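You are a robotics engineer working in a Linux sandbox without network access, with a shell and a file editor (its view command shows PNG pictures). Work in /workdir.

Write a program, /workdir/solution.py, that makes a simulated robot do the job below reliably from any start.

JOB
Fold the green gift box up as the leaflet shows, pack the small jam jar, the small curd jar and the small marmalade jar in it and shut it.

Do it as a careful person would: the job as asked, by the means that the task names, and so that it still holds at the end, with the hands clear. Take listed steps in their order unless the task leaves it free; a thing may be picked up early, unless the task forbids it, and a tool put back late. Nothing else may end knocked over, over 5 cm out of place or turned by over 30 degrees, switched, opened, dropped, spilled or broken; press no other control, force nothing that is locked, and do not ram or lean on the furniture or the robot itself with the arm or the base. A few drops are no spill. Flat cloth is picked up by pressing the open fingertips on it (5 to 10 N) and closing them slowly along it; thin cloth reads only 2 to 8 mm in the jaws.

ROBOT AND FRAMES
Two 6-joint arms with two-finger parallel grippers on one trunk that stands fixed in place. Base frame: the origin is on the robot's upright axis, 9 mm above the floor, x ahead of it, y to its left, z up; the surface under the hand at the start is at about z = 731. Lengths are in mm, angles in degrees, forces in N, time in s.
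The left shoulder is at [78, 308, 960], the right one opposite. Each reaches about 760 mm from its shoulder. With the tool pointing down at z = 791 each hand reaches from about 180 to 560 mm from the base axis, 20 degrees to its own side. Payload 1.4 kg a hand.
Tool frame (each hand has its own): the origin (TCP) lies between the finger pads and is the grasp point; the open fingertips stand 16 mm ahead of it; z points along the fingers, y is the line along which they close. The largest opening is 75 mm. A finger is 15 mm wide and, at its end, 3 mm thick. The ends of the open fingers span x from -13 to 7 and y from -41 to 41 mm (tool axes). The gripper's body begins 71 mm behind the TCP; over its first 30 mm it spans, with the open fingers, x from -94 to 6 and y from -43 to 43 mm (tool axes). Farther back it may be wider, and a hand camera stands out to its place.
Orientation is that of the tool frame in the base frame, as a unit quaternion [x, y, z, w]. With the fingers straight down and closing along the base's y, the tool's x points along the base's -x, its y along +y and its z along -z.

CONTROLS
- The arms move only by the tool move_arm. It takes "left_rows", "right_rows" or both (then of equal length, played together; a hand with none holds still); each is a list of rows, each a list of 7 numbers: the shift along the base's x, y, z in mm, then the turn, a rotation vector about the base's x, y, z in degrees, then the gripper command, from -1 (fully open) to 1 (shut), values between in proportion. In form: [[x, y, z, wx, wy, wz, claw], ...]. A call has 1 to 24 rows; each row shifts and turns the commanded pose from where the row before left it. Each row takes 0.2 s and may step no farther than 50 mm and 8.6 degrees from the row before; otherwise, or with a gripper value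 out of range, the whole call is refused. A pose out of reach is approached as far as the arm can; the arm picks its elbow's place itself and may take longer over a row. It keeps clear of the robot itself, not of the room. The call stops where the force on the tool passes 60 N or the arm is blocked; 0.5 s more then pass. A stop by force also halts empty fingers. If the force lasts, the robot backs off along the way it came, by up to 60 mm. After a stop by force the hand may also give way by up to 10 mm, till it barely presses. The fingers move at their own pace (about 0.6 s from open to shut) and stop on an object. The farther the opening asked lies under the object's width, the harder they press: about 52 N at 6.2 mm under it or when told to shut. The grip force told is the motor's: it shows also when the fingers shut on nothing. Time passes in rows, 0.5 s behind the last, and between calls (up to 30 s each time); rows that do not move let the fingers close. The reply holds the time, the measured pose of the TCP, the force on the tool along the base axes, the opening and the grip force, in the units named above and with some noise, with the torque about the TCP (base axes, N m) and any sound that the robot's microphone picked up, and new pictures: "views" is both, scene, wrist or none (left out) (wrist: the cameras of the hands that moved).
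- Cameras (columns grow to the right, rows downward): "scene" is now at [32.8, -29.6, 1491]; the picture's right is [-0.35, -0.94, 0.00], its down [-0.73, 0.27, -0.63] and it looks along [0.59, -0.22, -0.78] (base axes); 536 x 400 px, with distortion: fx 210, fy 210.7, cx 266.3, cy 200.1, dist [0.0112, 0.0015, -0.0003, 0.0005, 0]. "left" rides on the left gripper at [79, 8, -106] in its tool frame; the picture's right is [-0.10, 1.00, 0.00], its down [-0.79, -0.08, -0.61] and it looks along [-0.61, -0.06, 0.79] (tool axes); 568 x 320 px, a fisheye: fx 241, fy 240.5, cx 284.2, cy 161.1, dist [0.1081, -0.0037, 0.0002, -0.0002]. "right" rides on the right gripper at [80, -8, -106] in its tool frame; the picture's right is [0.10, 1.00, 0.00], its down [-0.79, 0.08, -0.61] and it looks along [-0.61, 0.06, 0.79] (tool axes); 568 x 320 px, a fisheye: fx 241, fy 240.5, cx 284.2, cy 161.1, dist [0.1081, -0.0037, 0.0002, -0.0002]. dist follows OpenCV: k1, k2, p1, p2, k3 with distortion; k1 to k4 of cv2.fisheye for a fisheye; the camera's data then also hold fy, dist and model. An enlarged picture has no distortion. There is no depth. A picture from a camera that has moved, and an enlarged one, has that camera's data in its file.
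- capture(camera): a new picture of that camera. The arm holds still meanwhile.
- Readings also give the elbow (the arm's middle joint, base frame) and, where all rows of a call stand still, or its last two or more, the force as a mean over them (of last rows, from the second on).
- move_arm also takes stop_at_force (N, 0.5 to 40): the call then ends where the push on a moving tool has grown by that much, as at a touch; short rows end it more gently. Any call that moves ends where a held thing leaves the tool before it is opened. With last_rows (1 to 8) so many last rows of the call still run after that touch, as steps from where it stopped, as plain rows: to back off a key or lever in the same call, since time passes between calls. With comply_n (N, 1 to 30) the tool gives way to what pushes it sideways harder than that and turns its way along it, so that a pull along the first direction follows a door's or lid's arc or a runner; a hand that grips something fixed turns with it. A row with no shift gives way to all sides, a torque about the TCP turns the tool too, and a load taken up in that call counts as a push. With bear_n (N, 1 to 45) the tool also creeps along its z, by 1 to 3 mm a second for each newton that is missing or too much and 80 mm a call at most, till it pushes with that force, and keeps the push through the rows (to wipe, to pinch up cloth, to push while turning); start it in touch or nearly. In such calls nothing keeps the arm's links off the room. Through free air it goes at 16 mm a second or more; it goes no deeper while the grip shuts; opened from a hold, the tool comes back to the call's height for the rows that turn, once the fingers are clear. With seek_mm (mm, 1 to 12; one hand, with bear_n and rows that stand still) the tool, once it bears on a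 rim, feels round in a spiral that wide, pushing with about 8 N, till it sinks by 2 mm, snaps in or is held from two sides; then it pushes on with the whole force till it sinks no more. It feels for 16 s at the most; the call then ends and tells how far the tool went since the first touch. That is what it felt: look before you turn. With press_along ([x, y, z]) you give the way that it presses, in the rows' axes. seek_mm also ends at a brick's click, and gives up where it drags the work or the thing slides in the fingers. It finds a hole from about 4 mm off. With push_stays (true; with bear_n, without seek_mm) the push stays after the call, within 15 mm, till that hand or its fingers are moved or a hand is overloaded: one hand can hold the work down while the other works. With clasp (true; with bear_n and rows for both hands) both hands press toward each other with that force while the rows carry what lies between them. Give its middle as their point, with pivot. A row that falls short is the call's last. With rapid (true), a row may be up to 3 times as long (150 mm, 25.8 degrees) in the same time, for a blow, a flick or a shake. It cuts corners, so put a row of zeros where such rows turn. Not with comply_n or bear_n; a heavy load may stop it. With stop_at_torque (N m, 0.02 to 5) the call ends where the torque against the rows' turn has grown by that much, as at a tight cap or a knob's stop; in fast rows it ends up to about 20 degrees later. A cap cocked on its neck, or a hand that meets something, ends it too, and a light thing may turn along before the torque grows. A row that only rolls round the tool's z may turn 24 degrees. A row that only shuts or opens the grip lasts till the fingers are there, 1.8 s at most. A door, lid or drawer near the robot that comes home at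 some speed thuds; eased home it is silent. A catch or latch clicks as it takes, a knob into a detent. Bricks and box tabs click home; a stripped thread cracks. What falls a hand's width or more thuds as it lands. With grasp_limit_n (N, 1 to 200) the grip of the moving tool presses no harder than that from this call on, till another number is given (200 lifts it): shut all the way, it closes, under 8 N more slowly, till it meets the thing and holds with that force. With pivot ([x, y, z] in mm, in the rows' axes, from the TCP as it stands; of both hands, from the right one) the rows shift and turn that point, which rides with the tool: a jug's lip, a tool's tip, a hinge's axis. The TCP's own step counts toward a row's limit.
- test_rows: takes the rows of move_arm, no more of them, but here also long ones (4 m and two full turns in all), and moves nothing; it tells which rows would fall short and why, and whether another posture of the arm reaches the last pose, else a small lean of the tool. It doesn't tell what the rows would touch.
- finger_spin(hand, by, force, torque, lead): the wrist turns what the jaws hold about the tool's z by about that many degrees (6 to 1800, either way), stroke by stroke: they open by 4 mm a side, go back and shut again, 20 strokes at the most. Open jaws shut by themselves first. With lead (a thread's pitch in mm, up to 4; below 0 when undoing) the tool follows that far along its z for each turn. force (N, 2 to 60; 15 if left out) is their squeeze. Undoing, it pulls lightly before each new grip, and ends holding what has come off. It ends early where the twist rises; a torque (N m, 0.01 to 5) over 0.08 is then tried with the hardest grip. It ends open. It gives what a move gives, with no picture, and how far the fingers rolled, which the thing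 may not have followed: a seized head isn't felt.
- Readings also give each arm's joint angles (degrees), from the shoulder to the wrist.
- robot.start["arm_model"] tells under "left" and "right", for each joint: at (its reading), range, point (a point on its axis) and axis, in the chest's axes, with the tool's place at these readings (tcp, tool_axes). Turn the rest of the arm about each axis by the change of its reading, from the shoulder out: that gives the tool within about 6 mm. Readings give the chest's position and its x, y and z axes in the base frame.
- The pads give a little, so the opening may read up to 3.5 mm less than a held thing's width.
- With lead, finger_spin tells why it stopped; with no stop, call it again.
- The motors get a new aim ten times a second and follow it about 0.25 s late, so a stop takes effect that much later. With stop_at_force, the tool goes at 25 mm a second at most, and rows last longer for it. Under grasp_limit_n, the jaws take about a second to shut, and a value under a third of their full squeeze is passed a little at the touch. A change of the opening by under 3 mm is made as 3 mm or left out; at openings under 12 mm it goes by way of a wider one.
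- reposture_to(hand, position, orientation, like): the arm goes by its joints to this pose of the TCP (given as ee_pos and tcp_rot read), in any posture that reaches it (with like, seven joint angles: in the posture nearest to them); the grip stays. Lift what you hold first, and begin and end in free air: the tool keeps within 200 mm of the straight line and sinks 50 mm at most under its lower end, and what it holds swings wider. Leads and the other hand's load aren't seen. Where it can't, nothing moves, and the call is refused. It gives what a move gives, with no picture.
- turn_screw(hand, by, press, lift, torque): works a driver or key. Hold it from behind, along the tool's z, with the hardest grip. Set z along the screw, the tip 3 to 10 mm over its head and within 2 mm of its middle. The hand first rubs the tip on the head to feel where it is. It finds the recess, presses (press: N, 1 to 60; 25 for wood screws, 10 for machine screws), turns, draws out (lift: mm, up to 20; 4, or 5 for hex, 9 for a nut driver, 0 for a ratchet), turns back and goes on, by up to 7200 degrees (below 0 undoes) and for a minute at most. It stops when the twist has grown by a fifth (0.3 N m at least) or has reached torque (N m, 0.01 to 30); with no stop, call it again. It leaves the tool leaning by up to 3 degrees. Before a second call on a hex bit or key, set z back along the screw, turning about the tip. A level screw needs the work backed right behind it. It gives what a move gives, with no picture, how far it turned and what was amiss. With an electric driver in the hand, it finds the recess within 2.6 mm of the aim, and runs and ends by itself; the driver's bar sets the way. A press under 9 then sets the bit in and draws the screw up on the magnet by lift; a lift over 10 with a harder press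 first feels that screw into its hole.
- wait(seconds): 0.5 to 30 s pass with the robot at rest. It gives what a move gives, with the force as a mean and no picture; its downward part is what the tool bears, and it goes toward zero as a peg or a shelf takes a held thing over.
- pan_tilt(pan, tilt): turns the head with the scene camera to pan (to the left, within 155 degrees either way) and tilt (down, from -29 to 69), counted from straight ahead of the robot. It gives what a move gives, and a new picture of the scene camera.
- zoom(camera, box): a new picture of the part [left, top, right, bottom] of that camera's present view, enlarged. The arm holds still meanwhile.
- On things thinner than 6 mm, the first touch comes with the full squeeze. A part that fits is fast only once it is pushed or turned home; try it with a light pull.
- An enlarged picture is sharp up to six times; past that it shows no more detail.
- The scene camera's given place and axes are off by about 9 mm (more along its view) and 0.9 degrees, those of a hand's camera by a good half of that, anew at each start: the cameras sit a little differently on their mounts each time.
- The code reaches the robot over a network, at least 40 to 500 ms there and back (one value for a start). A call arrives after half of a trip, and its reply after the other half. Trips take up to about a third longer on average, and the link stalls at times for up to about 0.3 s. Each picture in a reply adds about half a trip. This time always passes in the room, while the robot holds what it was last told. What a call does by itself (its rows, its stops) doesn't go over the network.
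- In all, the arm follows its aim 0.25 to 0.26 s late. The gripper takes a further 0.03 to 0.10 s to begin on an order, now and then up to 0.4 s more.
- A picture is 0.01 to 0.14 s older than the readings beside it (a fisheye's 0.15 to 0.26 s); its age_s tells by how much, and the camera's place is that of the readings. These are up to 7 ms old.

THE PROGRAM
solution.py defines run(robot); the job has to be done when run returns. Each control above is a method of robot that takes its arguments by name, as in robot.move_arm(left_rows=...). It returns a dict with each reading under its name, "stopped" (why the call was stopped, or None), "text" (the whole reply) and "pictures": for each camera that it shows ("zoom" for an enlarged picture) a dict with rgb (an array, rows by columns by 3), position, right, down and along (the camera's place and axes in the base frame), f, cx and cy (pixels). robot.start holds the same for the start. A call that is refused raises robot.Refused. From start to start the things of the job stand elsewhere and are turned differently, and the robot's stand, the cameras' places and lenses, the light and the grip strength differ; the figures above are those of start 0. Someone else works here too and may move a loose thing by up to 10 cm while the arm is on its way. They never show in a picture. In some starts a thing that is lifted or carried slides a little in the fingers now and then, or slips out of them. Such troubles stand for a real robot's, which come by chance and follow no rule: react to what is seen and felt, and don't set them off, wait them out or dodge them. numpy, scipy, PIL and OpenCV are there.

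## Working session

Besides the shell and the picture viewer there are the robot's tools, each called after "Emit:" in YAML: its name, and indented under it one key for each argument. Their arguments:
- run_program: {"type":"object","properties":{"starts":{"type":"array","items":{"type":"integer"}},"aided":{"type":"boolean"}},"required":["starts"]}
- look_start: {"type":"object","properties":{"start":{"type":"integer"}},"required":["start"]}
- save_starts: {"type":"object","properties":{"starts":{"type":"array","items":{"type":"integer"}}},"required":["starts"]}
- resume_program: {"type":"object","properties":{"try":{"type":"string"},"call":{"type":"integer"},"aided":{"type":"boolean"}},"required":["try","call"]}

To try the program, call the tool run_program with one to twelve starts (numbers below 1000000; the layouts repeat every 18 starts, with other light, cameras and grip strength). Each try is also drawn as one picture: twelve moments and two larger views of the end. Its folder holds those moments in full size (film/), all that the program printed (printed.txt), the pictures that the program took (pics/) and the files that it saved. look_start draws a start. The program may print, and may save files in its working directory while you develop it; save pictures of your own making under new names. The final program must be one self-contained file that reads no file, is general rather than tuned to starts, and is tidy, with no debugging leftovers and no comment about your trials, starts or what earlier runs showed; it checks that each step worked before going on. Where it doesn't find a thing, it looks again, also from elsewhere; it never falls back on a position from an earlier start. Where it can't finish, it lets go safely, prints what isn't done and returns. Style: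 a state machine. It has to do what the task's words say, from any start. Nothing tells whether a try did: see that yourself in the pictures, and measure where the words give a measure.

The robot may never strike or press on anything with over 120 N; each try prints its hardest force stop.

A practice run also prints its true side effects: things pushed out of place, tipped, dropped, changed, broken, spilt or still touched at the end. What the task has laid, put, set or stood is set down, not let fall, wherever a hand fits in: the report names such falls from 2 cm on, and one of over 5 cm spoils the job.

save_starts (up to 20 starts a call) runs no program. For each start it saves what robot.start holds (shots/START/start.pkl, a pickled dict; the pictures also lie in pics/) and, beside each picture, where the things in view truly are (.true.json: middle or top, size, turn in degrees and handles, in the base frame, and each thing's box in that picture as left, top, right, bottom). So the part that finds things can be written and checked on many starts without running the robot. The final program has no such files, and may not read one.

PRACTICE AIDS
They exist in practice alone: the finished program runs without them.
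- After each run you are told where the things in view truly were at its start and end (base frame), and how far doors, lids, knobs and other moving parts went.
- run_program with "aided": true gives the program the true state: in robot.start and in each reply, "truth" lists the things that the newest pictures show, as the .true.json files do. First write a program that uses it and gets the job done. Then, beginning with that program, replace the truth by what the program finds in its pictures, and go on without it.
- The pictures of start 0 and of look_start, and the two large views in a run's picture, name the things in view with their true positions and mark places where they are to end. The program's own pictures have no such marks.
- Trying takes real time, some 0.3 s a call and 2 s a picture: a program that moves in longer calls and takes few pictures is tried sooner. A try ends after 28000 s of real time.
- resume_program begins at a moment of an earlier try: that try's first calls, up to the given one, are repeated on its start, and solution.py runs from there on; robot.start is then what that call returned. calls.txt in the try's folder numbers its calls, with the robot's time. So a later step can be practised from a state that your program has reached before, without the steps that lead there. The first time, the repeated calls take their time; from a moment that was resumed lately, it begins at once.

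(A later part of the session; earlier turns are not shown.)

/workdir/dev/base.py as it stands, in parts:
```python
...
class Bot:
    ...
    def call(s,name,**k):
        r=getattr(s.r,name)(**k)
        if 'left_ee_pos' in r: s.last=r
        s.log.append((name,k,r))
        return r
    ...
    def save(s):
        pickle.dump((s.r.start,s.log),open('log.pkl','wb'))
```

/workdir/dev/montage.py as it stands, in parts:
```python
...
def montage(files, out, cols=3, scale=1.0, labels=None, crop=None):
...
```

```bash
cd /workdir; mkdir -p src; cat > src/a_geom.py <<'EOF'
import math

import cv2
import numpy as np
from scipy.spatial.transform import Rotation

X, Y, Z = np.eye(3)
HANDS = ("left", "right")


# ---------------------------------------------------------------- frames

def vec(*values):
    return np.array(values, float)


def unit(v):
    return np.asarray(v, float) / np.linalg.norm(v)


def sin(deg):
    return math.sin(math.radians(deg))


def cos(deg):
    return math.cos(math.radians(deg))


def wrap(deg):
    return (deg + 180.0) % 360.0 - 180.0


def turn(rotation_vector):
    """Rotation matrix of a rotation vector in degrees."""
    return cv2.Rodrigues(np.radians(np.asarray(rotation_vector, float)))[0]


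def turn_of(matrix):
    """Rotation vector, in degrees, of a rotation matrix."""
    return np.degrees(Rotation.from_matrix(matrix).as_rotvec())


def frame(place=(0, 0, 0), axes=None):
    T = np.eye(4)
    T[:3, 3] = place
    if axes is not None:
        T[:3, :3] = axes
    return T


def about(point, rotation_vector):
    """The motion that turns space about an axis through the point."""
    R = turn(rotation_vector)
    return frame(point - R @ point, R)


def inverse(T):
    return frame(-T[:3, :3].T @ T[:3, 3], T[:3, :3].T)


def carry(T, points):
    return np.asarray(points, float) @ T[:3, :3].T + T[:3, 3]


def heading(T):
    return math.degrees(math.atan2(T[1, 0], T[0, 0]))


# ---------------------------------------------------------------- the box
# Box frame: origin on the table under the middle of the bottom, x along the
# front wall to its right end, y toward the lid, z up. Outlines are those of
# the flat blank.

BOARD = 3.0
HALF_X, HALF_Y, WALL = 93.3, 51.5, 63.0
EAR_X, TOP_X, INNER_X, END_X = 90.1, 156.3, 163.1, 224.5
LID_Y, FLAP_Y, END_Y, WING_X = 114.4, 214.3, 270.3, 82.0


def both_halves(half):
    return half + [(-x, y) for x, y in reversed(half)]


def blank_panels():
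    """name: (parent, point on the hinge, hinge axis, outline)"""
    ear = [(EAR_X, 55), (133.5, 55), (137.3, 59), (137.3, 96), (112.7, 110.3), (EAR_X, 111.8)]
    wing = [(WING_X, 117.5), (91, 118.5), (102.3, 123), (109, 127.5), (119, 137), (127.6, 147),
            (136, 159), (136, 187.6), (WING_X, 206.6)]
    inner = [(INNER_X, 48), (END_X, 45.2), (END_X, -45.2), (INNER_X, -48)]
    panels = {
        "bottom": (None, None, None, both_halves([(HALF_X, -HALF_Y), (HALF_X, HALF_Y)])),
        "front": ("bottom", (0, -HALF_Y), -X, both_halves(
            [(4.2, -104), (9.4, -108.3), (11.3, -LID_Y), (90.3, -LID_Y), (90.3, -HALF_Y)])),
        "back": ("bottom", (0, HALF_Y), X, both_halves([(90.3, HALF_Y), (90.3, LID_Y)])),
        "lid": ("back", (0, LID_Y), X, both_halves([(82.5, LID_Y), (82.5, FLAP_Y)])),
        "flap": ("lid", (0, FLAP_Y), X, both_halves(
            [(77.2, FLAP_Y), (77.2, 249), (75.6, 257), (70.7, 264), (64, 268.5), (55, END_Y)])),
    }
    for side, s in (("left", -1), ("right", 1)):
        def add(name, parent, hinge, outline):
            panels[f"{side} {name}"] = (parent, (s * hinge, 0), -s * Y,
                                        [(s * x, y) for x, y in outline])
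        add("front ear", "front", EAR_X, [(x, -y) for x, y in ear])
        add("back ear", "back", EAR_X, ear)
        add("wing", "lid", WING_X, wing)
        add("outer", "bottom", HALF_X, [(HALF_X, 52.2), (TOP_X, 52.2), (TOP_X, -52.2), (HALF_X, -52.2)])
        add("top", f"{side} outer", TOP_X, [(TOP_X, 48.2), (INNER_X, 48), (INNER_X, -48), (TOP_X, -48.2)])
        add("inner", f"{side} top", INNER_X, inner)
    return panels


PANELS = blank_panels()
CREASES = [name for name in PANELS if name != "bottom"]


def panel_frames(folds):
    """For each panel, the motion from the flat blank to its folded place."""
    frames = {}
    for name, (parent, point, axis, _) in PANELS.items():
        if parent is None:
            frames[name] = np.eye(4)
        else:
            frames[name] = frames[parent] @ about(vec(*point, BOARD / 2), axis * folds.get(name, 0.0))
    return frames


def along_outline(corners, spacing):
    """Points along a closed outline, and the outline's direction at each."""
    corners = np.asarray(corners, float)
    points, directions = [], []
    for a, b in zip(corners, np.roll(corners, -1, 0)):
        count = max(1, round(np.linalg.norm(b - a) / spacing))
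        points += [a + (b - a) * (i + 0.5) / count for i in range(count)]
        directions += [unit(b - a)] * count
    return np.array(points), np.array(directions)


def at_height(points, z):
    return np.column_stack([points, np.full(len(points), z)])
EOF
cat > src/b_cam.py <<'EOF'


# ---------------------------------------------------------------- pictures

class Picture:
    """A picture with its lens; pose is the camera's frame as the robot reads it."""

    def __init__(self, data):
        self.rgb = np.asarray(data["rgb"], np.float32)
        self.height, self.width = self.rgb.shape[:2]
        axes = np.column_stack([data["right"], data["down"], data["along"]])
        self.pose = frame(data["position"], Rotation.from_matrix(axes).as_matrix())
        self.focal = vec(data["f"], data.get("fy", data["f"]))
        self.centre = vec(data["cx"], data["cy"])
        self.model = data.get("model")
        self.dist = np.asarray(data.get("dist", np.zeros(5)), float)

    def project(self, points):
        """Pixels of points given in the camera's frame."""
        x, y, z = np.asarray(points, float).T
        k = self.dist
        if self.model == "fisheye":
            radius = np.hypot(x, y) + 1e-9
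            angle = np.minimum(np.arctan2(radius, z), 1.75)
            a2 = angle * angle
            scale = angle * (1 + a2 * (k[0] + a2 * (k[1] + a2 * (k[2] + a2 * k[3])))) / radius
            x, y = x * scale, y * scale
        else:
            z = np.maximum(z, 1.0)
            x, y = np.clip(x / z, -4, 4), np.clip(y / z, -4, 4)
            r2 = x * x + y * y
            scale = 1 + r2 * (k[0] + r2 * (k[1] + r2 * k[4]))
            x, y = (x * scale + 2 * k[2] * x * y + k[3] * (r2 + 2 * x * x),
                    y * scale + 2 * k[3] * x * y + k[2] * (r2 + 2 * y * y))
        return np.stack([x, y], -1) * self.focal + self.centre

    def rays(self, pixels):
        """Unit directions, in the camera's frame, of the pixels."""
        pixels = np.asarray(pixels, float).reshape(-1, 1, 2)
        K = np.array([[self.focal[0], 0, self.centre[0]], [0, self.focal[1], self.centre[1]], [0, 0, 1]])
        undo = cv2.fisheye.undistortPoints if self.model == "fisheye" else cv2.undistortPoints
        rays = at_height(undo(pixels, K, self.dist)[:, 0], 1.0)
        return rays / np.linalg.norm(rays, axis=1, keepdims=True)

    def holds(self, pixels, margin):
        inside = np.all((pixels > margin) & (pixels < vec(self.width, self.height) - 1 - margin), -1)
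        if self.model == "fisheye":
            inside &= np.linalg.norm((pixels - self.centre) / self.focal, axis=-1) < 1.2
        return inside

    def colours(self, pixels):
        return sample(self.rgb, pixels)


def sample(image, pixels):
    """Values of the image at an array of pixels whose last axis is (column, row)."""
    pixels = np.asarray(pixels, np.float32)
    if pixels.ndim == 2:
        return sample(image, pixels[:, None])[:, 0]
    return cv2.remap(image, pixels[..., 0], pixels[..., 1], cv2.INTER_LINEAR, borderMode=cv2.BORDER_REPLICATE)


def greenness(rgb):
    """About 0.3 on the card and about 0 on anything grey."""
    r, g, b = np.moveaxis(rgb, -1, 0)
    return (g - 0.75 * r - 0.25 * b) / (g + r + 20.0)


def steepest_rise(profiles, offsets, allowed=True):
    """Where each row of profiles rises most, to a fraction of a step, and by how much."""
    rise = np.zeros_like(profiles)
    rise[:, 2:-2] = profiles[:, 4:] + profiles[:, 3:-1] - profiles[:, 1:-3] - profiles[:, :-4]
    best = np.clip(np.argmax(rise * allowed, 1), 1, len(offsets) - 2)
    rows = np.arange(len(profiles))
    before, peak, after = rise[rows, best - 1], rise[rows, best], rise[rows, best + 1]
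    shift = np.clip(0.5 * (after - before) / np.maximum(2 * peak - before - after, 1e-6), -1, 1)
    strength = (rise * allowed)[rows, best]
    return offsets[best] + shift * (offsets[1] - offsets[0]), strength


def solve(residuals, values, spread, tolerance, rounds=3):
    """Robust least squares; spread is how far each value is expected to lie from zero."""
    values = np.array(values, float)
    for _ in range(rounds):
        error = residuals(values)
        jacobian = np.column_stack([(residuals(values + 1e-2 * step) - error) / 1e-2
                                    for step in np.eye(len(values))])
        change = np.zeros(len(values))
        for _ in range(4):
            weight = 1 / (1 + ((error + jacobian @ change) / tolerance) ** 2) / tolerance ** 2
            information = jacobian.T @ (jacobian * weight[:, None]) + np.diag(1 / spread ** 2)
            change = -np.linalg.solve(information, jacobian.T @ (weight * error) + values / spread ** 2)
        values += change
    return values, np.linalg.inv(information)
EOF
cat > dev/fing.py <<'EOF'
import pickle,sys
exec(open('src/a_geom.py').read());exec(open('src/b_cam.py').read())
sys.path.insert(0,'dev');from montage import montage
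def tool(r,h): return frame(r[h+'_ee_pos'],Rotation.from_quat(r[h+'_tcp_rot']).as_matrix())
ims=[]
for s in range(0,6):
    st=pickle.load(open(f'shots/{s}/start.pkl','rb'))
    for h in HANDS:
        p=Picture(st['pictures'][h]);E=inverse(tool(st,h))@p.pose
        if s<3: print(h,E[:3,3].round(1),turn_of(E[:3,:3]).round(2),p.focal,p.centre,p.dist)
        im=cv2.resize(p.rgb.astype(np.uint8),None,fx=2,fy=2,interpolation=cv2.INTER_CUBIC)
        for sg in (-1,1):
            L=np.array([(6.5,61.5,-51),(6.5,45,-11),(6.5,40,16),(6.5,37.5,16),(-5,37.5,16),(-45,38.5,-27)])*[1,sg,1]
            P=np.concatenate([np.linspace(a,b,8) for a,b in zip(L,L[1:])])
            for q in p.project(carry(inverse(E),P)): cv2.circle(im,tuple(int(round(2*x+.5)) for x in q),1,(255,0,0),-1)
        ims.append(im[200:540,250:900])
montage(ims[:6],'view/a.png',2,1)
EOF
python3 dev/fing.py
```

```text
left [  79.5    7.7 -106.3] [-28.38 -31.4   91.73] [241.  240.5] [284.2 161.1] [ 0.1081 -0.0037  0.0002 -0.0002]
right [  79.8   -8.2 -104.4] [-30.52 -27.79  81.05] [241.  240.5] [284.2 161.1] [ 0.1081 -0.0037  0.0002 -0.0002]
left [  79.1    7.7 -106.5] [-28.4  -31.41  91.82] [241.  240.5] [284.2 161.1] [ 0.1081 -0.0037  0.0002 -0.0002]
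right [  79.7   -8.2 -104.7] [-30.53 -27.75  81.15] [241.  240.5] [284.2 161.1] [ 0.1081 -0.0037  0.0002 -0.0002]
left [  79.     7.8 -106.5] [-28.45 -31.22  91.85] [241.  240.5] [284.2 161.1] [ 0.1081 -0.0037  0.0002 -0.0002]
right [  79.9   -8.3 -104.5] [-30.52 -27.68  81.05] [241.  240.5] [284.2 161.1] [ 0.1081 -0.0037  0.0002 -0.0002]
```

View /workdir/view/a.png

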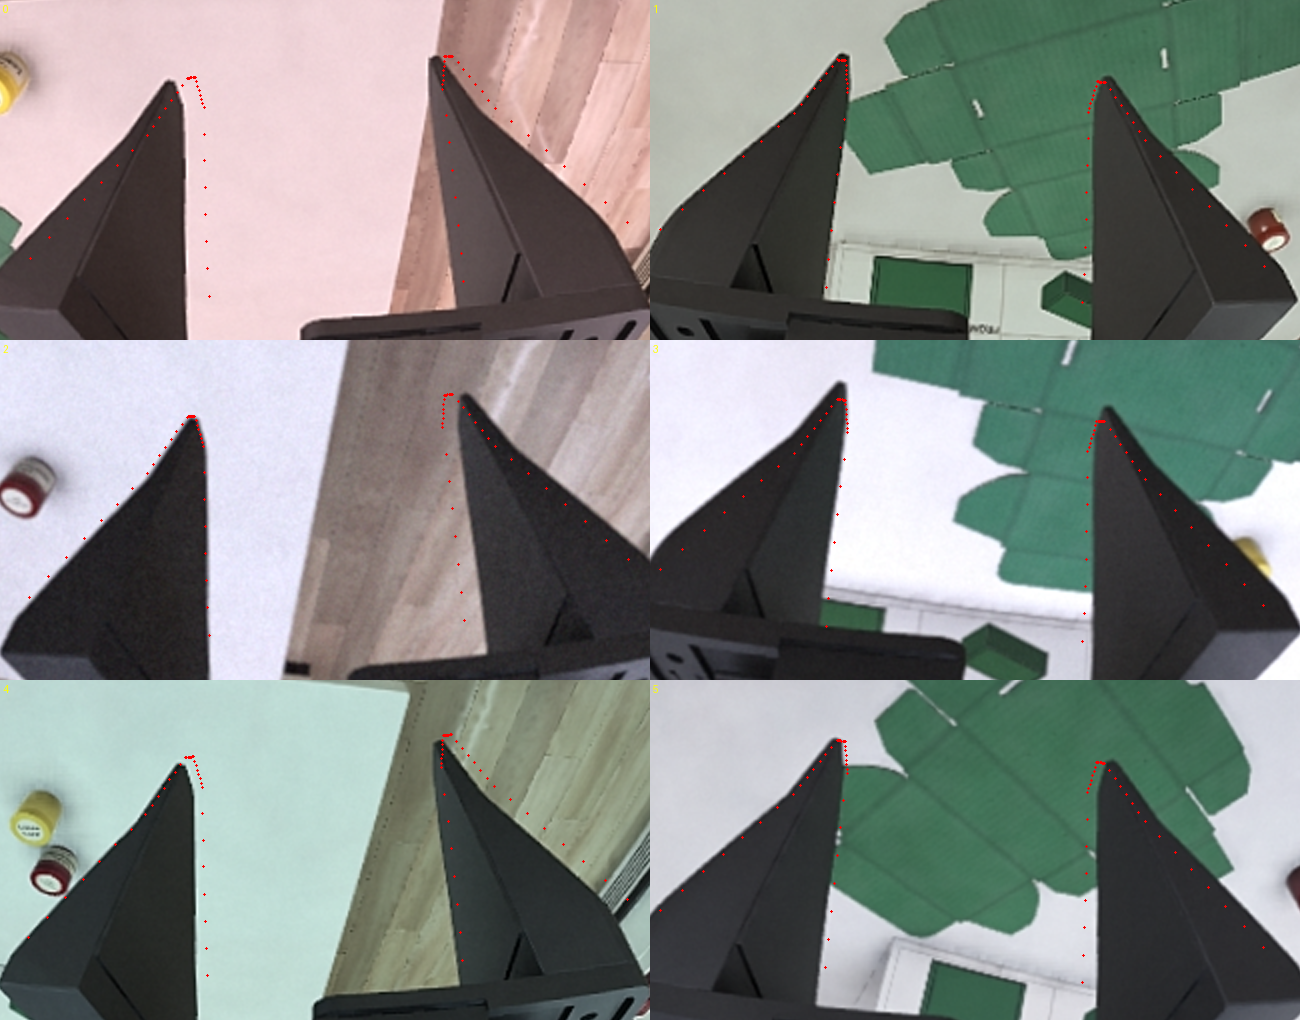

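```bash
cd /workdir; cat > dev/fing2.py <<'EOF'
import pickle,sys
exec(open('src/a_geom.py').read());exec(open('src/b_cam.py').read())
sys.path.insert(0,'dev');from montage import montage
from scipy.optimize import least_squares
def tool(r,h): return frame(r[h+'_ee_pos'],Rotation.from_quat(r[h+'_tcp_rot']).as_matrix())
# shape: x0, ytip, y2,z2,y3, x1, x2,y2i, yin
S0=vec(6.5,2.5,7.5,-11,21,-5,-35,1,16)
def pts(S,half=37.5):
    x0,yt,y2,z2,y3,x1,x2,yi,zt=S
    segs=[((x0,y3,-44),(x0,y2,z2),8,(.03,.9)),((x0,y2,z2),(x0,yt,zt),8,(.1,.92)),((x0,yt,zt),(x0,0,zt),2,(.4,.6)),((x0,0,zt),(x1,0,zt),3,(.3,.8)),((x1,0,zt),(x2,yi,-16),10,(.1,1))]
    P=[];D=[]
    for sg in (-1,1):
        for a,b,n,(t0,t1) in segs:
            a=(vec(*a)+[0,half,0])*[1,sg,1];b=(vec(*b)+[0,half,0])*[1,sg,1]
            for t in np.linspace(t0,t1,n): P.append(a+(b-a)*t);D.append(unit(b-a)*sg)
    return np.array(P),np.array(D)
def camT(E,d): return frame(E[:3,3]+d[:3],turn(d[3:])@E[:3,:3])
def meas(p,E,d,S,reach):
    P,D=pts(S);T=inverse(camT(E,d));q=p.project(carry(T,P));t=p.project(carry(T,P+.3*D))-q;t/=np.linalg.norm(t,axis=1,keepdims=True)
    n=np.c_[-t[:,1],t[:,0]]
    o=np.arange(-reach,reach+.01,.5);pr=p.colours(q[:,None]+o[None,:,None]*n[:,None]).max(-1)
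    at,st=steepest_rise(pr,o,np.roll(pr,4,1)<95)
    ok=st>25
    return q+at[:,None]*n,n,ok
pics=[]
for s in range(18):
    st=pickle.load(open(f'shots/{s}/start.pkl','rb'))
    for h in HANDS:
        p=Picture(st['pictures'][h]);pics.append([p,inverse(tool(st,h))@p.pose,np.zeros(6),h])
S=S0.copy();spread=vec(3,3,3,.3,.3,.3)
for it in range(4):
    M=[]
    for e in pics:
        p,E,d,h=e
        for reach in ((14,10,6,3) if it==0 else (3,)):
            q,n,ok=meas(p,E,d,S,reach);P,_=pts(S)
            d,_=solve(lambda d:((p.project(carry(inverse(camT(E,d)),P))-q)*n).sum(1)[ok],d,spread,reach/6)
        e[2]=d;M.append((q,n,ok))
    def f(x):
        P,_=pts(x[:9]);r=[(x[:9]-S0)/vec(.3,1,3,5,5,3,3,2,.3)]
        for i,((p,E,_,h),(q,n,ok)) in enumerate(zip(pics,M)):
            d=x[9+6*i:15+6*i];r+=[((p.project(carry(inverse(camT(E,d)),P))-q)*n).sum(1)[ok]/.4,d/spread]
        return np.concatenate(r)
    sol=least_squares(f,np.r_[S,np.concatenate([e[2] for e in pics])],loss='soft_l1',max_nfev=6)
    S=sol.x[:9];D=sol.x[9:].reshape(-1,6)
    for e,d in zip(pics,D): e[2]=d
    print(S.round(2),np.median(abs(sol.fun))*.4,D.mean(0).round(2),D.std(0).round(2))
ims=[]
for p,E,d,h in pics[:6]:
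    im=cv2.resize(p.rgb.astype(np.uint8),None,fx=3,fy=3,interpolation=cv2.INTER_CUBIC)
    for q in p.project(carry(inverse(camT(E,d)),pts(S)[0])): cv2.circle(im,tuple(int(round(3*x+1)) for x in q),1,(255,0,0),-1)
    ims.append(im[330:660,450:1250])
montage(ims[:4],'view/a.png',2,1)
for h in HANDS:
    Es=[e[1] for e in pics if e[3]==h];print(h,np.mean([E[:3,3] for E in Es],0).round(2),np.mean([turn_of(E[:3,:3]) for E in Es],0).round(2),np.mean([e[2] for e in pics if e[3]==h],0).round(2))
print(np.array([e[2] for e in pics])[:8].round(1))
EOF
time python3 dev/fing2.py
```

```text
[  6.79   2.71   7.45 -11.42  21.06  -5.71 -33.93   1.39  15.35] 0.10236285479298604 [-1.27 -0.    1.91 -0.1   0.01 -0.03] [4.06 3.01 3.54 0.23 0.21 0.22]
[  6.79   2.7    7.43 -11.6   20.96  -5.75 -33.81   1.35  15.19] 0.0982491945660797 [-1.29  0.01  1.77 -0.1   0.01 -0.03] [4.05 2.98 3.53 0.23 0.21 0.2 ]
[  6.79   2.69   7.42 -11.6   20.95  -5.74 -33.8    1.34  15.18] 0.09783880196730861 [-1.3  -0.    1.77 -0.1   0.01 -0.03] [4.06 2.97 3.53 0.23 0.21 0.21]
[  6.79   2.69   7.42 -11.61  20.94  -5.74 -33.8    1.35  15.17] 0.09907387346129667 [-1.3   0.    1.76 -0.1   0.01 -0.03] [4.06 2.98 3.53 0.23 0.21 0.21]
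left [  79.21    7.72 -106.43] [-28.46 -31.36  91.77] [-0.97 -0.15  1.71 -0.1   0.04 -0.01]
right [  79.79   -8.24 -104.71] [-30.58 -27.74  81.07] [-1.63  0.15  1.82 -0.1  -0.03 -0.05]
[[-1.5  5.2  3.  -0.2 -0.2  0.3]
 [-2.  -1.  -0.9 -0.  -0.   0.1]
 [-3.1 -2.7  5.6 -0.  -0.   0.2]
 [-5.7 -0.7 -0.7  0.   0.1 -0.3]
 [ 2.2  3.1  0.6 -0.  -0.3  0.1]
 [-4.3 -0.1  5.1 -0.   0.   0.4]
 [-2.8  4.2  2.  -0.1  0.1  0.2]
 [ 4.3 -0.6 -4.  -0.6 -0.2  0.1]]
real	0m11.170s
user	0m15.013s
sys	0m0.204s
```

View /workdir/view/a.png

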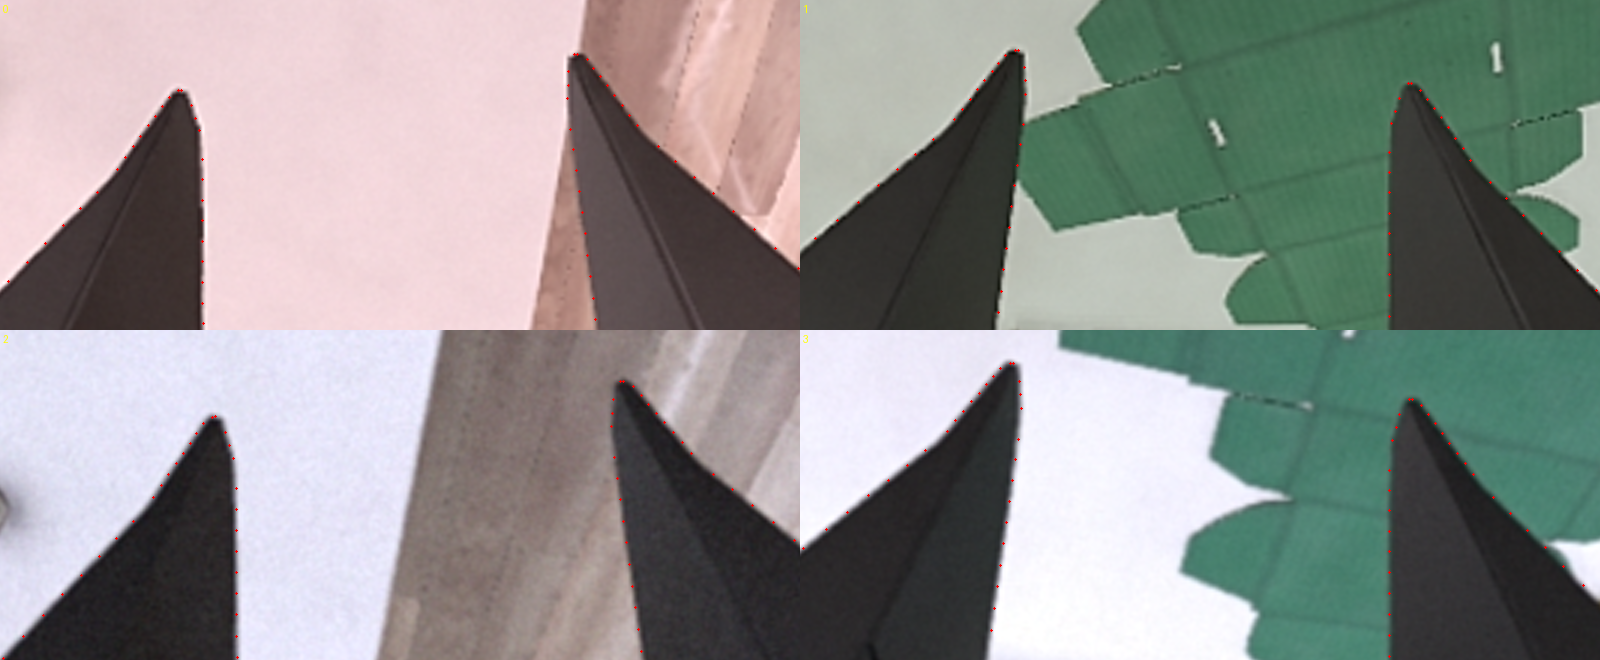

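```bash
cd /workdir; cat > src/c_arm.py <<'EOF'


# ---------------------------------------------------------------- arms
# A hand's pose is the frame of its fingertips: the tool's axes, with the
# origin midway between the ends of the fingers.

TIP = frame((0.5, 0, 15.5))
FULL_OPENING = 75.0
SHOULDER = {"left": vec(60, 300, 960), "right": vec(60, -300, 960)}
SHOULDER_OUT, UPPER_ARM, FOREARM, FOREARM_BEND, WRIST_LINK = 20.0, 264.0, 252.2, 13.76, 74.0
WRIST_TO_TIP = vec(44.0, 0, 166.0) + TIP[:3, 3]
LOWEST = vec(-140, -88, 2, -88, -88, -118)
HIGHEST = vec(140, 118, 175, 88, 88, 118)


def joints_for(hand, pose):
    """Swing, shoulder, elbow, pitch, yaw and roll for a pose; None if it is too far."""
    axes = pose[:3, :3]
    wrist = pose[:3, 3] - axes @ WRIST_TO_TIP - SHOULDER[hand]
    swing = math.degrees(math.atan2(wrist[1], wrist[0]))
    back = turn(-swing * Z)
    wrist, axes = back @ wrist, back @ axes
    pitch = math.degrees(math.atan2(axes[0, 2], axes[2, 2])) % 360
    yaw = math.degrees(math.asin(np.clip(-axes[1, 2], -1, 1)))
    rest = (turn(pitch * Y) @ turn(yaw * X)).T @ axes
    roll = math.degrees(math.atan2(rest[1, 0], rest[0, 0]))
    out, up = wrist[0] - SHOULDER_OUT - WRIST_LINK * sin(pitch), wrist[2] - WRIST_LINK * cos(pitch)
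    straight = (out * out + up * up - UPPER_ARM ** 2 - FOREARM ** 2) / (2 * UPPER_ARM * FOREARM)
    if abs(straight) >= 1:
        return None
    bend = math.degrees(math.acos(straight))
    shoulder = math.degrees(math.atan2(out, up)
                            - math.atan2(FOREARM * sin(bend), UPPER_ARM + FOREARM * cos(bend)))
    elbow = bend + FOREARM_BEND
    return vec(swing, shoulder, elbow, pitch - shoulder - elbow, yaw, roll)


def link_frames(hand, q):
    """Frames at the six joints and, last, at the fingertips."""
    steps = ((SHOULDER[hand], Z), (SHOULDER_OUT * X, Y), (UPPER_ARM * Z, Y),
             (FOREARM * vec(-sin(FOREARM_BEND), 0, cos(FOREARM_BEND)), Y),
             (WRIST_LINK * Z, X), (0 * Z, Z))
    frames = [np.eye(4)]
    for (shift, axis), angle in zip(steps, q):
        frames.append(frames[-1] @ frame(shift, turn(axis * angle)))
    return frames[1:] + [frames[-1] @ frame(WRIST_TO_TIP)]


def joint_margin(hand, pose):
    """Degrees between the pose and the nearest end of a joint."""
    q = joints_for(hand, pose)
    if q is None:
        return -90.0
    return float(min((q - LOWEST).min(), (HIGHEST - q).min(), q[2] - FOREARM_BEND - 20))


def hand_pose(tip, toe, lean=(0, 0)):
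    """Fingers down at tip, their slanted edge toward the heading toe (degrees).

    lean: degrees by which the wrist is then tipped toward x and toward y.
    """
    upright = turn(toe * Z) @ np.diag([-1.0, 1.0, -1.0])
    return frame(tip, turn((-lean[1], lean[0], 0)) @ upright)


def finger_edges(opening):
    """Points on the fingers' outline as the hand's camera sees it, and the directions there."""
    corners = np.array([(6.3, 21, -59.5), (6.3, 7.4, -27.1), (6.3, 2.7, -0.3), (6.3, 0, -0.3),
                        (-6.2, 0, -0.3), (-34.3, 1.35, -31.5)]) + (0, opening / 2 + 0.5, 0)
    spans = ((8, 0.03, 0.9), (8, 0.1, 0.92), (2, 0.4, 0.6), (3, 0.3, 0.8), (10, 0.1, 1.0))
    points, directions = [], []
    for side in (-1, 1):
        ends = corners * (1, side, 1)
        for a, b, (count, first, last) in zip(ends, ends[1:], spans):
            points += [a + (b - a) * t for t in np.linspace(first, last, count)]
            directions += [side * unit(b - a)] * count
    return np.array(points), np.array(directions)


def nudged(pose, change):
    """The pose shifted by change[:3] and turned about its own origin by change[3:]."""
    return frame(pose[:3, 3] + change[:3], turn(change[3:6]) @ pose[:3, :3])


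def image_normals(picture, points, directions):
    pixels = picture.project(points)
    along = picture.project(points + 0.3 * directions) - pixels
    along /= np.linalg.norm(along, axis=1, keepdims=True) + 1e-9
    return pixels, np.column_stack([-along[:, 1], along[:, 0]])


def calibrate_mount(picture, nominal, opening):
    """Where the camera truly sits on the hand, from the open fingers in its picture.

    Returns that frame and the share of the fingers' outline that fits it.
    """
    points, directions = finger_edges(opening)
    change = np.zeros(6)
    for reach in (20, 14, 9, 5, 3):
        view = inverse(nudged(nominal, change))
        pixels, normals = image_normals(picture, carry(view, points), directions @ view[:3, :3].T)
        offsets = np.arange(-reach, reach + 0.1, 0.5)
        light = picture.colours(pixels[:, None] + offsets[:, None] * normals[:, None]).max(-1)
        found, strength = steepest_rise(light, offsets, np.roll(light, 4, 1) < 95)
        seen = pixels + found[:, None] * normals

        def residuals(c):
            now = picture.project(carry(inverse(nudged(nominal, c)), points))
            return ((now - seen) * normals).sum(1)[strength > 25]

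        change, _ = solve(residuals, change, vec(4, 4, 4, 0.3, 0.3, 0.3), reach / 6)
    return nudged(nominal, change), np.sum(abs(residuals(change)) < 0.6) / len(points)
EOF
cat > dev/sil.py <<'EOF'

RIMS={n:along_outline(p[3],4.0) for n,p in PANELS.items()}
def dense(corners,sp=8):
    c=np.asarray(corners,float)
    return np.concatenate([np.linspace(a,b,max(1,int(np.linalg.norm(b-a)/sp)),endpoint=False) for a,b in zip(c,np.roll(c,-1,0))])
DENSE={n:dense(p[3]) for n,p in PANELS.items()}
def box_mask(pic,view,frames):
    m=np.zeros((pic.height*2,pic.width*2),np.uint8)
    for n,T in frames.items():
        for z in (0,1.5,3):
            q=pic.project(carry(view@T,at_height(DENSE[n],z)))
            cv2.fillPoly(m,[np.round((q*2+.5)*8).astype(np.int32)],1,shift=3)
    return m
def silhouette(pic,view,folds):
    frames=panel_frames(folds);m=box_mask(pic,view,frames).astype(np.float32);out=[]
    for k,(n,T) in enumerate(frames.items()):
        P,D=RIMS[n];V=view@T;D3=at_height(D,0)@V[:3,:3].T
        q0,nr=image_normals(pic,carry(V,at_height(P,0)),D3);q1=pic.project(carry(V,at_height(P,3)))
        mid=(q0+q1)/2;half=abs(((q1-q0)*nr).sum(1))/2
        a=sample(m,(mid+nr*(half+2)[:,None])*2+.5)>.5;b=sample(m,(mid-nr*(half+2)[:,None])*2+.5)>.5
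        nr=np.where(a[:,None],-nr,nr);top=((q1-q0)*nr).sum(1)>0
        q=np.where(top[:,None],q1,q0)
        ok=(a!=b)&pic.holds(q,4)&(sample(m,(q+nr*5)*2+.5)<.5)
        out.append(np.c_[np.full(len(P),k),P,top*3.,q,nr][ok])
    return np.concatenate(out)
def fit_box(pic,cam,folds={},free=(),reaches=(30,20,12,6,3),spread=vec(15,15,15,4,4,4),dbg=None):
    # cam: camera pose in box frame
    names=list(PANELS);x=np.zeros(6+len(free));sp=np.r_[spread,np.full(len(free),20.)]
    st=lambda x:(inverse(nudged(cam,x)),{**folds,**{n:folds.get(n,0)+d for n,d in zip(free,x[6:])}})
    for reach in reaches:
        S=silhouette(pic,*st(x));q,nr=S[:,4:6],S[:,6:8]
        o=np.arange(-reach-6,reach+2.1,.5);rgb=pic.colours(q[:,None]+o[:,None]*nr[:,None])
        g=greenness(rgb)>.12
        inside=np.roll(g,4,1)|np.roll(g,8,1)|np.roll(g,12,1);outside=~np.roll(g,-4,1)
        at,s=steepest_rise(rgb[...,0],o,inside&outside&(abs(o)<=reach))
        ok=s>50;S=S[ok];seen=(q+at[:,None]*nr)[ok];nr=nr[ok];idx=S[:,0].astype(int)
        def res(x):
            V,f=st(x);F=np.array(list(panel_frames(f).values()))[idx]
            P=np.einsum('nij,nj->ni',F[:,:3,:3],S[:,1:4])+F[:,:3,3]
            return ((pic.project(carry(V,P))-seen)*nr).sum(1)
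        x,C=solve(res,x,sp,max(.5,reach/6),rounds=2)
    r=res(x)
    if dbg is not None:
        im=cv2.resize(pic.rgb.astype(np.uint8),None,fx=2,fy=2)
        for p in silhouette(pic,*st(x))[:,4:6]: cv2.circle(im,(int(2*p[0]+1),int(2*p[1]+1)),1,(255,0,0),-1)
        dbg.append(im)
    return nudged(cam,x),st(x)[1],int((abs(r)<1).sum()),float(np.median(abs(r))),C
def read_pose(r,h): return frame(r[h+'_ee_pos'],Rotation.from_quat(r[h+'_tcp_rot']).as_matrix())@TIP
EOF
cat > dev/e5.py <<'EOF'
def run(robot):
    b=Bot(robot)
    T=[t for t in robot.start['truth'] if t['name']=='green gift box'][0]
    B=frame([*T['centre'][:2],T['foot_top_z'][0]],turn(T['yaw']*Z))
    rng=np.random.default_rng(1)
    park={'left':hand_pose([250,480,930],0),'right':hand_pose([250,-480,930],0)}
    def go(h,P,**k):
        P=P@inverse(TIP); return b.go(**{h:(P[:3,3],P[:3,:3],1)},**k)
    for h in HANDS: go(h,park[h])
    for h in HANDS:
        n=0;prev=park[h]
        while n<22:
            P=hand_pose(carry(B,rng.uniform([-100,-90,60],[100,110,130])),rng.uniform(-140,140),rng.uniform(-35,35,2))
            w=turn_of(P[:3,:3]@prev[:3,:3].T)
            if min(joint_margin(h,frame(prev[:3,3]+t*(P[:3,3]-prev[:3,3]),turn(t*w)@prev[:3,:3])) for t in np.linspace(0.1,1,10))<6: continue
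            if abs(joints_for(h,P)[5]-joints_for(h,prev)[5])>140: continue
            go(h,P);b.call('wait',seconds=.5);b.call('capture',camera=h);prev=P;n+=1
        go(h,hand_pose(prev[:3,3],0));go(h,park[h])
    b.save()
EOF
cat src/a_geom.py src/b_cam.py src/c_arm.py dev/sil.py dev/base.py dev/e5.py > solution.py
python3 - <<'EOF'
import pickle
exec(open('solution.py').read())
for s in (0,3):
    st=pickle.load(open(f'shots/{s}/start.pkl','rb'))
    for h in HANDS:
        P=read_pose(st,h);q=joints_for(h,P);print(q.round(1),st[h+'_joint angles'],abs(link_frames(h,q)[-1]-P).max())
        p=Picture(st['pictures'][h]);E,s=calibrate_mount(p,inverse(P)@p.pose,75);print(E[:3,3],s)
EOF
```

```text
[ 22.9   5.6 101.   73.4  -0.9  22.9] [-22.9, 5.6, 0.0, 101.0, 73.5, 90.8, -22.9] 1.1368683772161603e-13
[  78.59659022   12.92172686 -120.23285506] 0.8064516129032258
[  9.1   4.  100.3  75.9  -0.3   9.2] [9.1, 3.9, 0.0, 100.3, 75.9, 89.8, 9.1] 1.1368683772161603e-13
[  78.41218619   -9.44899226 -122.30592237] 1.0
[-18.9  17.9  91.3  70.7  -0.8 -19.1] [19.0, 18.0, 0.0, 91.1, 70.8, 90.8, 19.1] 2.842170943040401e-14
[  76.90157556   11.99104359 -121.26664025] 1.0
[42.7 14.3 89.6 77.1 -0.3 42.6] [42.8, 14.3, 0.0, 89.5, 77.2, 89.8, 42.6] 3.410605131648481e-13
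[  85.03645489   -8.27831176 -125.88549829] 0.9838709677419355
```

Emit:
run_program:
  starts: [4]
  aided: true

```text
start 4: the program ran to its end; ended at 183 s after 138 calls; force stops 0; side effects: none; picture: runs/007_start4/film.png
truly, at the start (base frame, mm): green gift box middle [460.0, -85.0, 741.0], turned -88.0 degrees; small jam jar middle [441.0, 240.0, 760.0], turned -112.0 degrees; green gift box inside top [464.0, -85.0, 743.0], turned -88.0 degrees; small curd jar middle [686.0, 21.0, 760.0], turned 138.0 degrees; small marmalade jar middle [667.0, -355.0, 760.0], turned 85.0 degrees; green gift box left front ear middle [376.0, 25.0, 741.0], turned to -0.0 degrees (shut 90.0, open 0.0); green gift box left inner wall middle [455.0, 109.0, 741.0], turned to -0.0 degrees (shut 90.0, open 0.0); green gift box left wall top middle [456.0, 75.0, 741.0], turned to -0.0 degrees (shut 90.0, open 0.0); green gift box left outer wall middle [457.0, 40.0, 741.0], turned to 0.0 degrees (shut 90.0, open 0.0); green gift box right front ear middle [382.0, -200.0, 741.0], turned to -0.0 degrees (shut 90.0, open 0.0); green gift box front wall middle [378.0, -87.0, 741.0], turned to 0.0 degrees (shut 90.0, open 0.0); green gift box right outer wall middle [464.0, -210.0, 741.0], turned to 0.0 degrees (shut 90.0, open 0.0); green gift box right wall top middle [465.0, -245.0, 741.0], turned to -0.0 degrees (shut 90.0, open 0.0); green gift box left back ear middle [539.0, 30.0, 741.0], turned to 0.0 degrees (shut 90.0, open 0.0); green gift box right inner wall middle [466.0, -279.0, 741.0], turned to -0.0 degrees (shut 90.0, open 0.0); green gift box right back ear middle [545.0, -195.0, 741.0], turned to 0.0 degrees (shut 90.0, open 0.0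)
truly, at the end (base frame, mm): green gift box middle [460.0, -85.0, 741.0], turned -88.0 degrees; small jam jar middle [441.0, 240.0, 760.0], turned -112.0 degrees; green gift box inside top [464.0, -85.0, 743.0], turned -88.0 degrees; small curd jar middle [686.0, 21.0, 760.0], turned 138.0 degrees; small marmalade jar middle [667.0, -355.0, 760.0], turned 85.0 degrees; green gift box right inner wall middle [466.0, -279.0, 741.0], turned to -0.0 degrees (shut 90.0, open 0.0); green gift box right front ear middle [382.0, -200.0, 741.0], turned to -0.0 degrees (shut 90.0, open 0.0); green gift box right wall top middle [465.0, -245.0, 741.0], turned to -0.0 degrees (shut 90.0, open 0.0); green gift box right outer wall middle [464.0, -210.0, 741.0], turned to 0.0 degrees (shut 90.0, open 0.0)
truly, parts that move: green gift box left front ear turns from 90 (shut) to 0 (open) degrees: -0 at the start, -0 to -0 on the way, -0 at the end; green gift box left inner wall turns from 90 (shut) to 0 (open) degrees: -0 at the start, -0 to -0 on the way, -0 at the end; green gift box left wall top turns from 90 (shut) to 0 (open) degrees: -0 at the start, -0 to -0 on the way, -0 at the end; green gift box left outer wall turns from 90 (shut) to 0 (open) degrees: 0 at the start, 0 to 0 on the way, 0 at the end; green gift box right front ear turns from 90 (shut) to 0 (open) degrees: -0 at the start, -0 to -0 on the way, -0 at the end; green gift box front wall turns from 90 (shut) to 0 (open) degrees: 0 at the start, 0 to 0 on the way, 0 at the end; green gift box right outer wall turns from 90 (shut) to 0 (open) degrees: 0 at the start, 0 to 0 on the way, 0 at the end; green gift box right wall top turns from 90 (shut) to 0 (open) degrees: -0 at the start, -0 to -0 on the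 way, -0 at the end
```

```bash
cd /workdir; cat > dev/cal1.py <<'EOF'
import pickle,sys
for f in ('src/a_geom.py','src/b_cam.py','src/c_arm.py','dev/sil.py'): exec(open(f).read())
sys.path.insert(0,'dev');from montage import montage
st,log=pickle.load(open(sys.argv[1],'rb'))
T=[t for t in st['truth'] if t['name']=='green gift box'][0]
B=frame([*T['centre'][:2],T['foot_top_z'][0]],turn(T['yaw']*Z))
E={};N={}
for h in HANDS:
    p=Picture(st['pictures'][h]);N[h]=inverse(read_pose(st,h))@p.pose;E[h],s=calibrate_mount(p,N[h],75)
out=[];dbg=[]
for n,k,r in log:
    if n=='wait': last=r
    if n=='capture':
        h=k['camera'];p=Picture(r['pictures'][h]);rd=p.pose@inverse(N[h])
        cam,_,cnt,med,C=fit_box(p,inverse(B)@rd@E[h],dbg=dbg)
        tr=B@cam@inverse(E[h])
        out.append((h,rd,tr,cnt,last,C))
        if len(out)%3==0: print(h,cnt,round(med,2),(tr[:3,3]-rd[:3,3]).round(1),turn_of(tr[:3,:3]@rd[:3,:3].T).round(1),joints_for(h,rd).round(0),(joints_for(h,tr)-joints_for(h,rd)).round(1))
pickle.dump(out,open('dev/cal.pkl','wb'))
montage(dbg[::8],'view/a.png',3,.5)
EOF
time python3 dev/cal1.py runs/007_start4/log.pkl
```

```text
left 234 0.13 [-0.1  1.2 -4.2] [-0.4  0.4  0.2] [-44.  45.  74.  47.  -5.   9.] [ 0.3  0.1  0.8 -0.9  0.6  0. ]
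left 206 0.23 [ 1.   3.8 -3.8] [-0.4  0.7  0.4] [-43.  60.  51.  69. -23. -71.] [ 0.7 -0.1  1.  -0.8  0.7  0.3]
left 213 0.16 [ 0.1  2.7 -2.5] [-0.3  0.2 -0.2] [-32.  48.  70.  49.   6. -69.] [ 0.4 -0.1  0.9 -0.7  0.5  0.5]
left 262 0.2 [-0.4  1.7 -0.5] [-0.4  0.  -0.2] [-30.  34. 101.  24.  18. -41.] [ 0.3 -0.1  0.6 -0.5  0.6  0.4]
left 241 0.14 [-0.1 -0.2 -2.7] [-0.5 -0.   0.1] [-38.  46.  70.  49.  24.  -4.] [ 0.1 -0.2  1.1 -1.3  0.3 -0.1]
left 265 0.12 [-0.8  0.2 -3.7] [-0.2  0.2 -0.1] [-42.  42.  70.  47.   2.  -3.] [ 0.1 -0.1  1.  -1.   0.3  0.1]
left 244 0.11 [-0.4  0.9 -3.5] [-0.3  0.2 -0. ] [-44.  29.  97.  31.   1.  26.] [ 0.2  0.1  0.8 -0.9  0.5  0.1]
right 140 0.1 [ 1.6 -6.4 -8.3] [-4.7  0.9  3.1] [ 42.  44.  84.  28.   4. -86.] [-0.1  2.3 -2.9  4.   1.4 -4.1]
right 190 0.22 [ 4.5 -6.5 -1.2] [-3.   1.7  4.1] [ 42.  43.  76.  69.   0. -94.] [-0.3  2.7 -3.7  4.2  1.9 -4.2]
right 225 0.14 [-2.4 -3.3 -5.9] [-2.   2.8  4.1] [10. 44. 67. 61. -8. 52.] [ 0.3  4.5 -6.9  6.   1.1 -4. ]
right 306 0.18 [  3.4 -10.8  -9.9] [-4.4  1.6  3.2] [ 36.  29. 100.  26.   1.  58.] [-0.8  3.2 -4.2  4.8  0.8 -4.7]
right 317 0.22 [ 3.2 -6.1 -1.7] [-2.5  2.4  4.3] [24. 39. 79. 63. -7.  1.] [ 0.1  4.2 -6.2  5.7  1.4 -4.2]
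right 278 0.1 [ 4.2 -8.9 -5.9] [-3.9  2.2  3.3] [ 29.  12. 116.  29.   1.  -4.] [-0.6  3.4 -3.6  3.9  0.8 -4.5]
right 226 0.13 [ 1.  -1.9 -3.4] [-3.1  2.5  4.3] [ 26.  35.  81.  59.  -3. -84.] [ 0.4  3.4 -4.7  5.1  1.4 -4.1]
real	0m2.973s
user	0m2.938s
sys	0m0.202s
```

View /workdir/view/a.png

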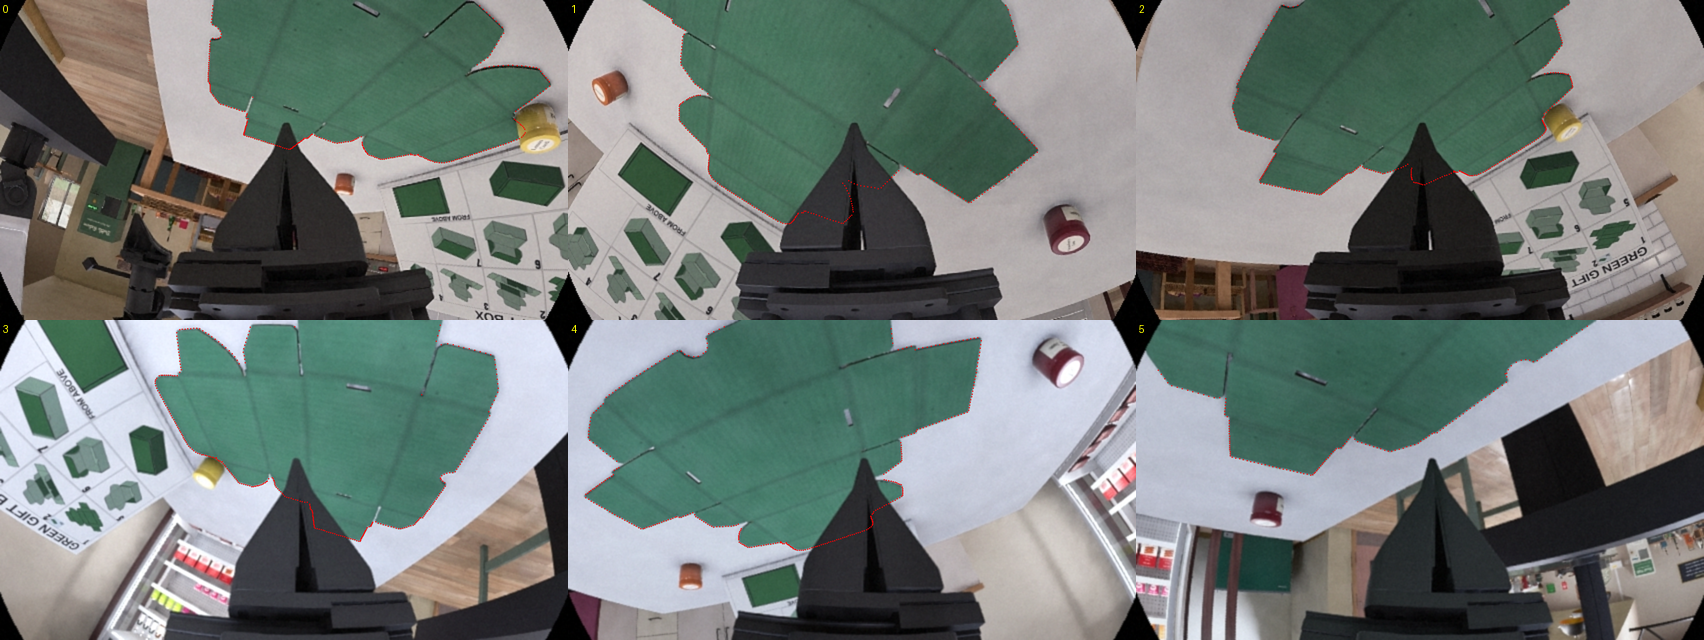

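```bash
cd /workdir; cat > dev/cal2.py <<'EOF'
import pickle,sys
for f in ('src/a_geom.py','src/b_cam.py','src/c_arm.py'): exec(open(f).read())
from scipy.optimize import least_squares
D=pickle.load(open('dev/cal.pkl','rb'))
def model(h,rd,x):
    q=joints_for(h,rd);F=link_frames(h,q)
    def lever(j): 
        c=(F[5][:3,3]+F[6][:3,3])/2;return np.cross(c-F[j][:3,3],-Z)@F[j][:3,[2,1,1,1,0,2][j]]/400
    dq=x[:6]+np.array([0,x[6]*lever(1),x[7]*lever(2),x[8]*lever(3),x[9]*lever(4),0])+x[22:28]*q/100
    T=link_frames(h,q+dq)[-1]@frame(x[10:13],turn(x[13:16]))
    return frame(x[16:19])@about(vec(460,-85,740),x[19:22])@T
for h in HANDS:
    d=[e for e in D if e[0]==h and e[3]>120]
    for name,sp in (('joint',[3]*6+[0]*22),('joint+box',[3]*6+[0]*10+[1,1,1,.01,.01,.5]+[0]*6),('+sag',[3]*6+[1]*4+[0]*6+[1,1,1,.01,.01,.5]+[0]*6),('+tool',[3]*6+[1]*4+[1,1,1,3,3,3]+[1,1,1,.01,.01,.5]+[0]*6),('+base',[3]*6+[1]*4+[1,1,1,3,3,3]+[5,5,5,1,1,1]+[0]*6),('+gain',[3]*6+[1]*4+[1,1,1,3,3,3]+[5,5,5,1,1,1]+[2]*6)):
        sp=np.array(sp)+1e-5
        def f(y):
            x=y*sp;r=[]
            for _,rd,tr,*_ in d:
                m=model(h,rd,x);r.append(np.r_[tr[:3,3]-m[:3,3],3*turn_of(tr[:3,:3]@m[:3,:3].T)])
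            return np.r_[np.ravel(r),y*.5]
        s=least_squares(f,np.zeros(28));r=s.fun[:-28].reshape(-1,6)
        print(h,name,len(d),(np.sqrt((r**2).mean(0))/[1,1,1,3,3,3]).round(2),' '.join(f'{v:.1f}' for v,p in zip(s.x*sp,sp) if p>1e-3))
EOF
python3 dev/cal2.py
```

```text
left joint 22 [1.33 1.19 1.28 0.15 0.25 0.21] 0.3 0.1 0.7 -0.6 0.6 0.2
left joint+box 22 [1.36 1.1  1.09 0.13 0.18 0.2 ] 0.3 0.7 0.0 -0.7 0.7 0.4 -1.8 1.6 2.2 0.0 -0.0 0.2
left +sag 22 [1.14 1.11 0.84 0.14 0.18 0.2 ] 0.3 -0.7 0.0 -0.5 0.7 0.4 0.9 0.2 1.3 -0.2 -1.2 1.1 -0.5 0.0 -0.0 0.2
left +tool 22 [0.72 0.81 0.64 0.11 0.16 0.18] 0.4 -1.1 0.5 -0.5 0.8 -0.1 0.9 0.0 1.1 -0.4 -1.4 -0.1 1.5 -0.2 -0.1 0.7 -1.2 1.0 -0.4 0.0 -0.0 0.3
left +base 22 [0.69 0.7  0.28 0.08 0.15 0.17] 0.7 0.6 -0.0 -0.6 1.4 0.0 0.3 0.6 0.7 0.4 -1.5 -0.0 1.4 -0.1 -0.1 0.4 0.4 -0.2 7.2 0.0 -1.0 0.0
left +gain 22 [0.56 0.59 0.26 0.07 0.14 0.14] 0.2 0.9 0.7 -0.3 1.4 0.1 0.2 0.3 -0.1 -0.0 -2.0 -0.0 0.2 -0.1 -0.1 0.3 -0.1 0.2 5.1 0.2 -0.9 -0.0 -1.3 -0.7 -0.7 -0.6 -0.4 -0.1
right joint 22 [3.17 3.25 2.01 0.25 0.34 0.23] -0.1 3.0 -4.0 4.4 1.4 -4.1
right joint+box 22 [1.85 1.54 0.55 0.19 0.21 0.17] -0.0 0.6 -0.4 3.4 1.4 -3.3 11.0 5.6 -1.7 -0.0 -0.0 0.9
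right +sag 22 [1.56 1.51 0.63 0.17 0.22 0.17] -0.0 1.4 -1.7 3.5 1.3 -3.3 -0.4 1.2 1.0 -1.2 9.5 4.8 -0.9 -0.0 -0.0 0.9
right +tool 22 [0.71 1.   0.54 0.15 0.16 0.15] -0.1 0.6 -1.4 3.4 1.3 -2.4 -0.1 1.2 1.3 -0.7 -1.7 -0.2 2.7 -0.1 0.2 -1.0 9.5 4.8 -0.1 -0.0 -0.0 0.9
right +base 22 [0.7  0.81 0.47 0.11 0.15 0.15] 0.1 -0.1 -0.2 3.6 1.2 -2.5 0.5 0.3 1.6 0.7 -1.8 -0.2 1.7 -0.1 0.2 -0.8 14.6 5.4 1.0 0.1 -0.6 0.7
right +gain 22 [0.5  0.8  0.36 0.1  0.13 0.12] 0.4 0.6 -0.7 4.0 1.3 -2.4 -0.4 1.3 0.3 1.1 -2.0 -0.2 0.9 -0.1 0.2 -0.9 12.9 4.5 -2.0 0.0 -0.3 0.8 -0.9 0.4 -0.4 -0.6 0.2 0.0
```

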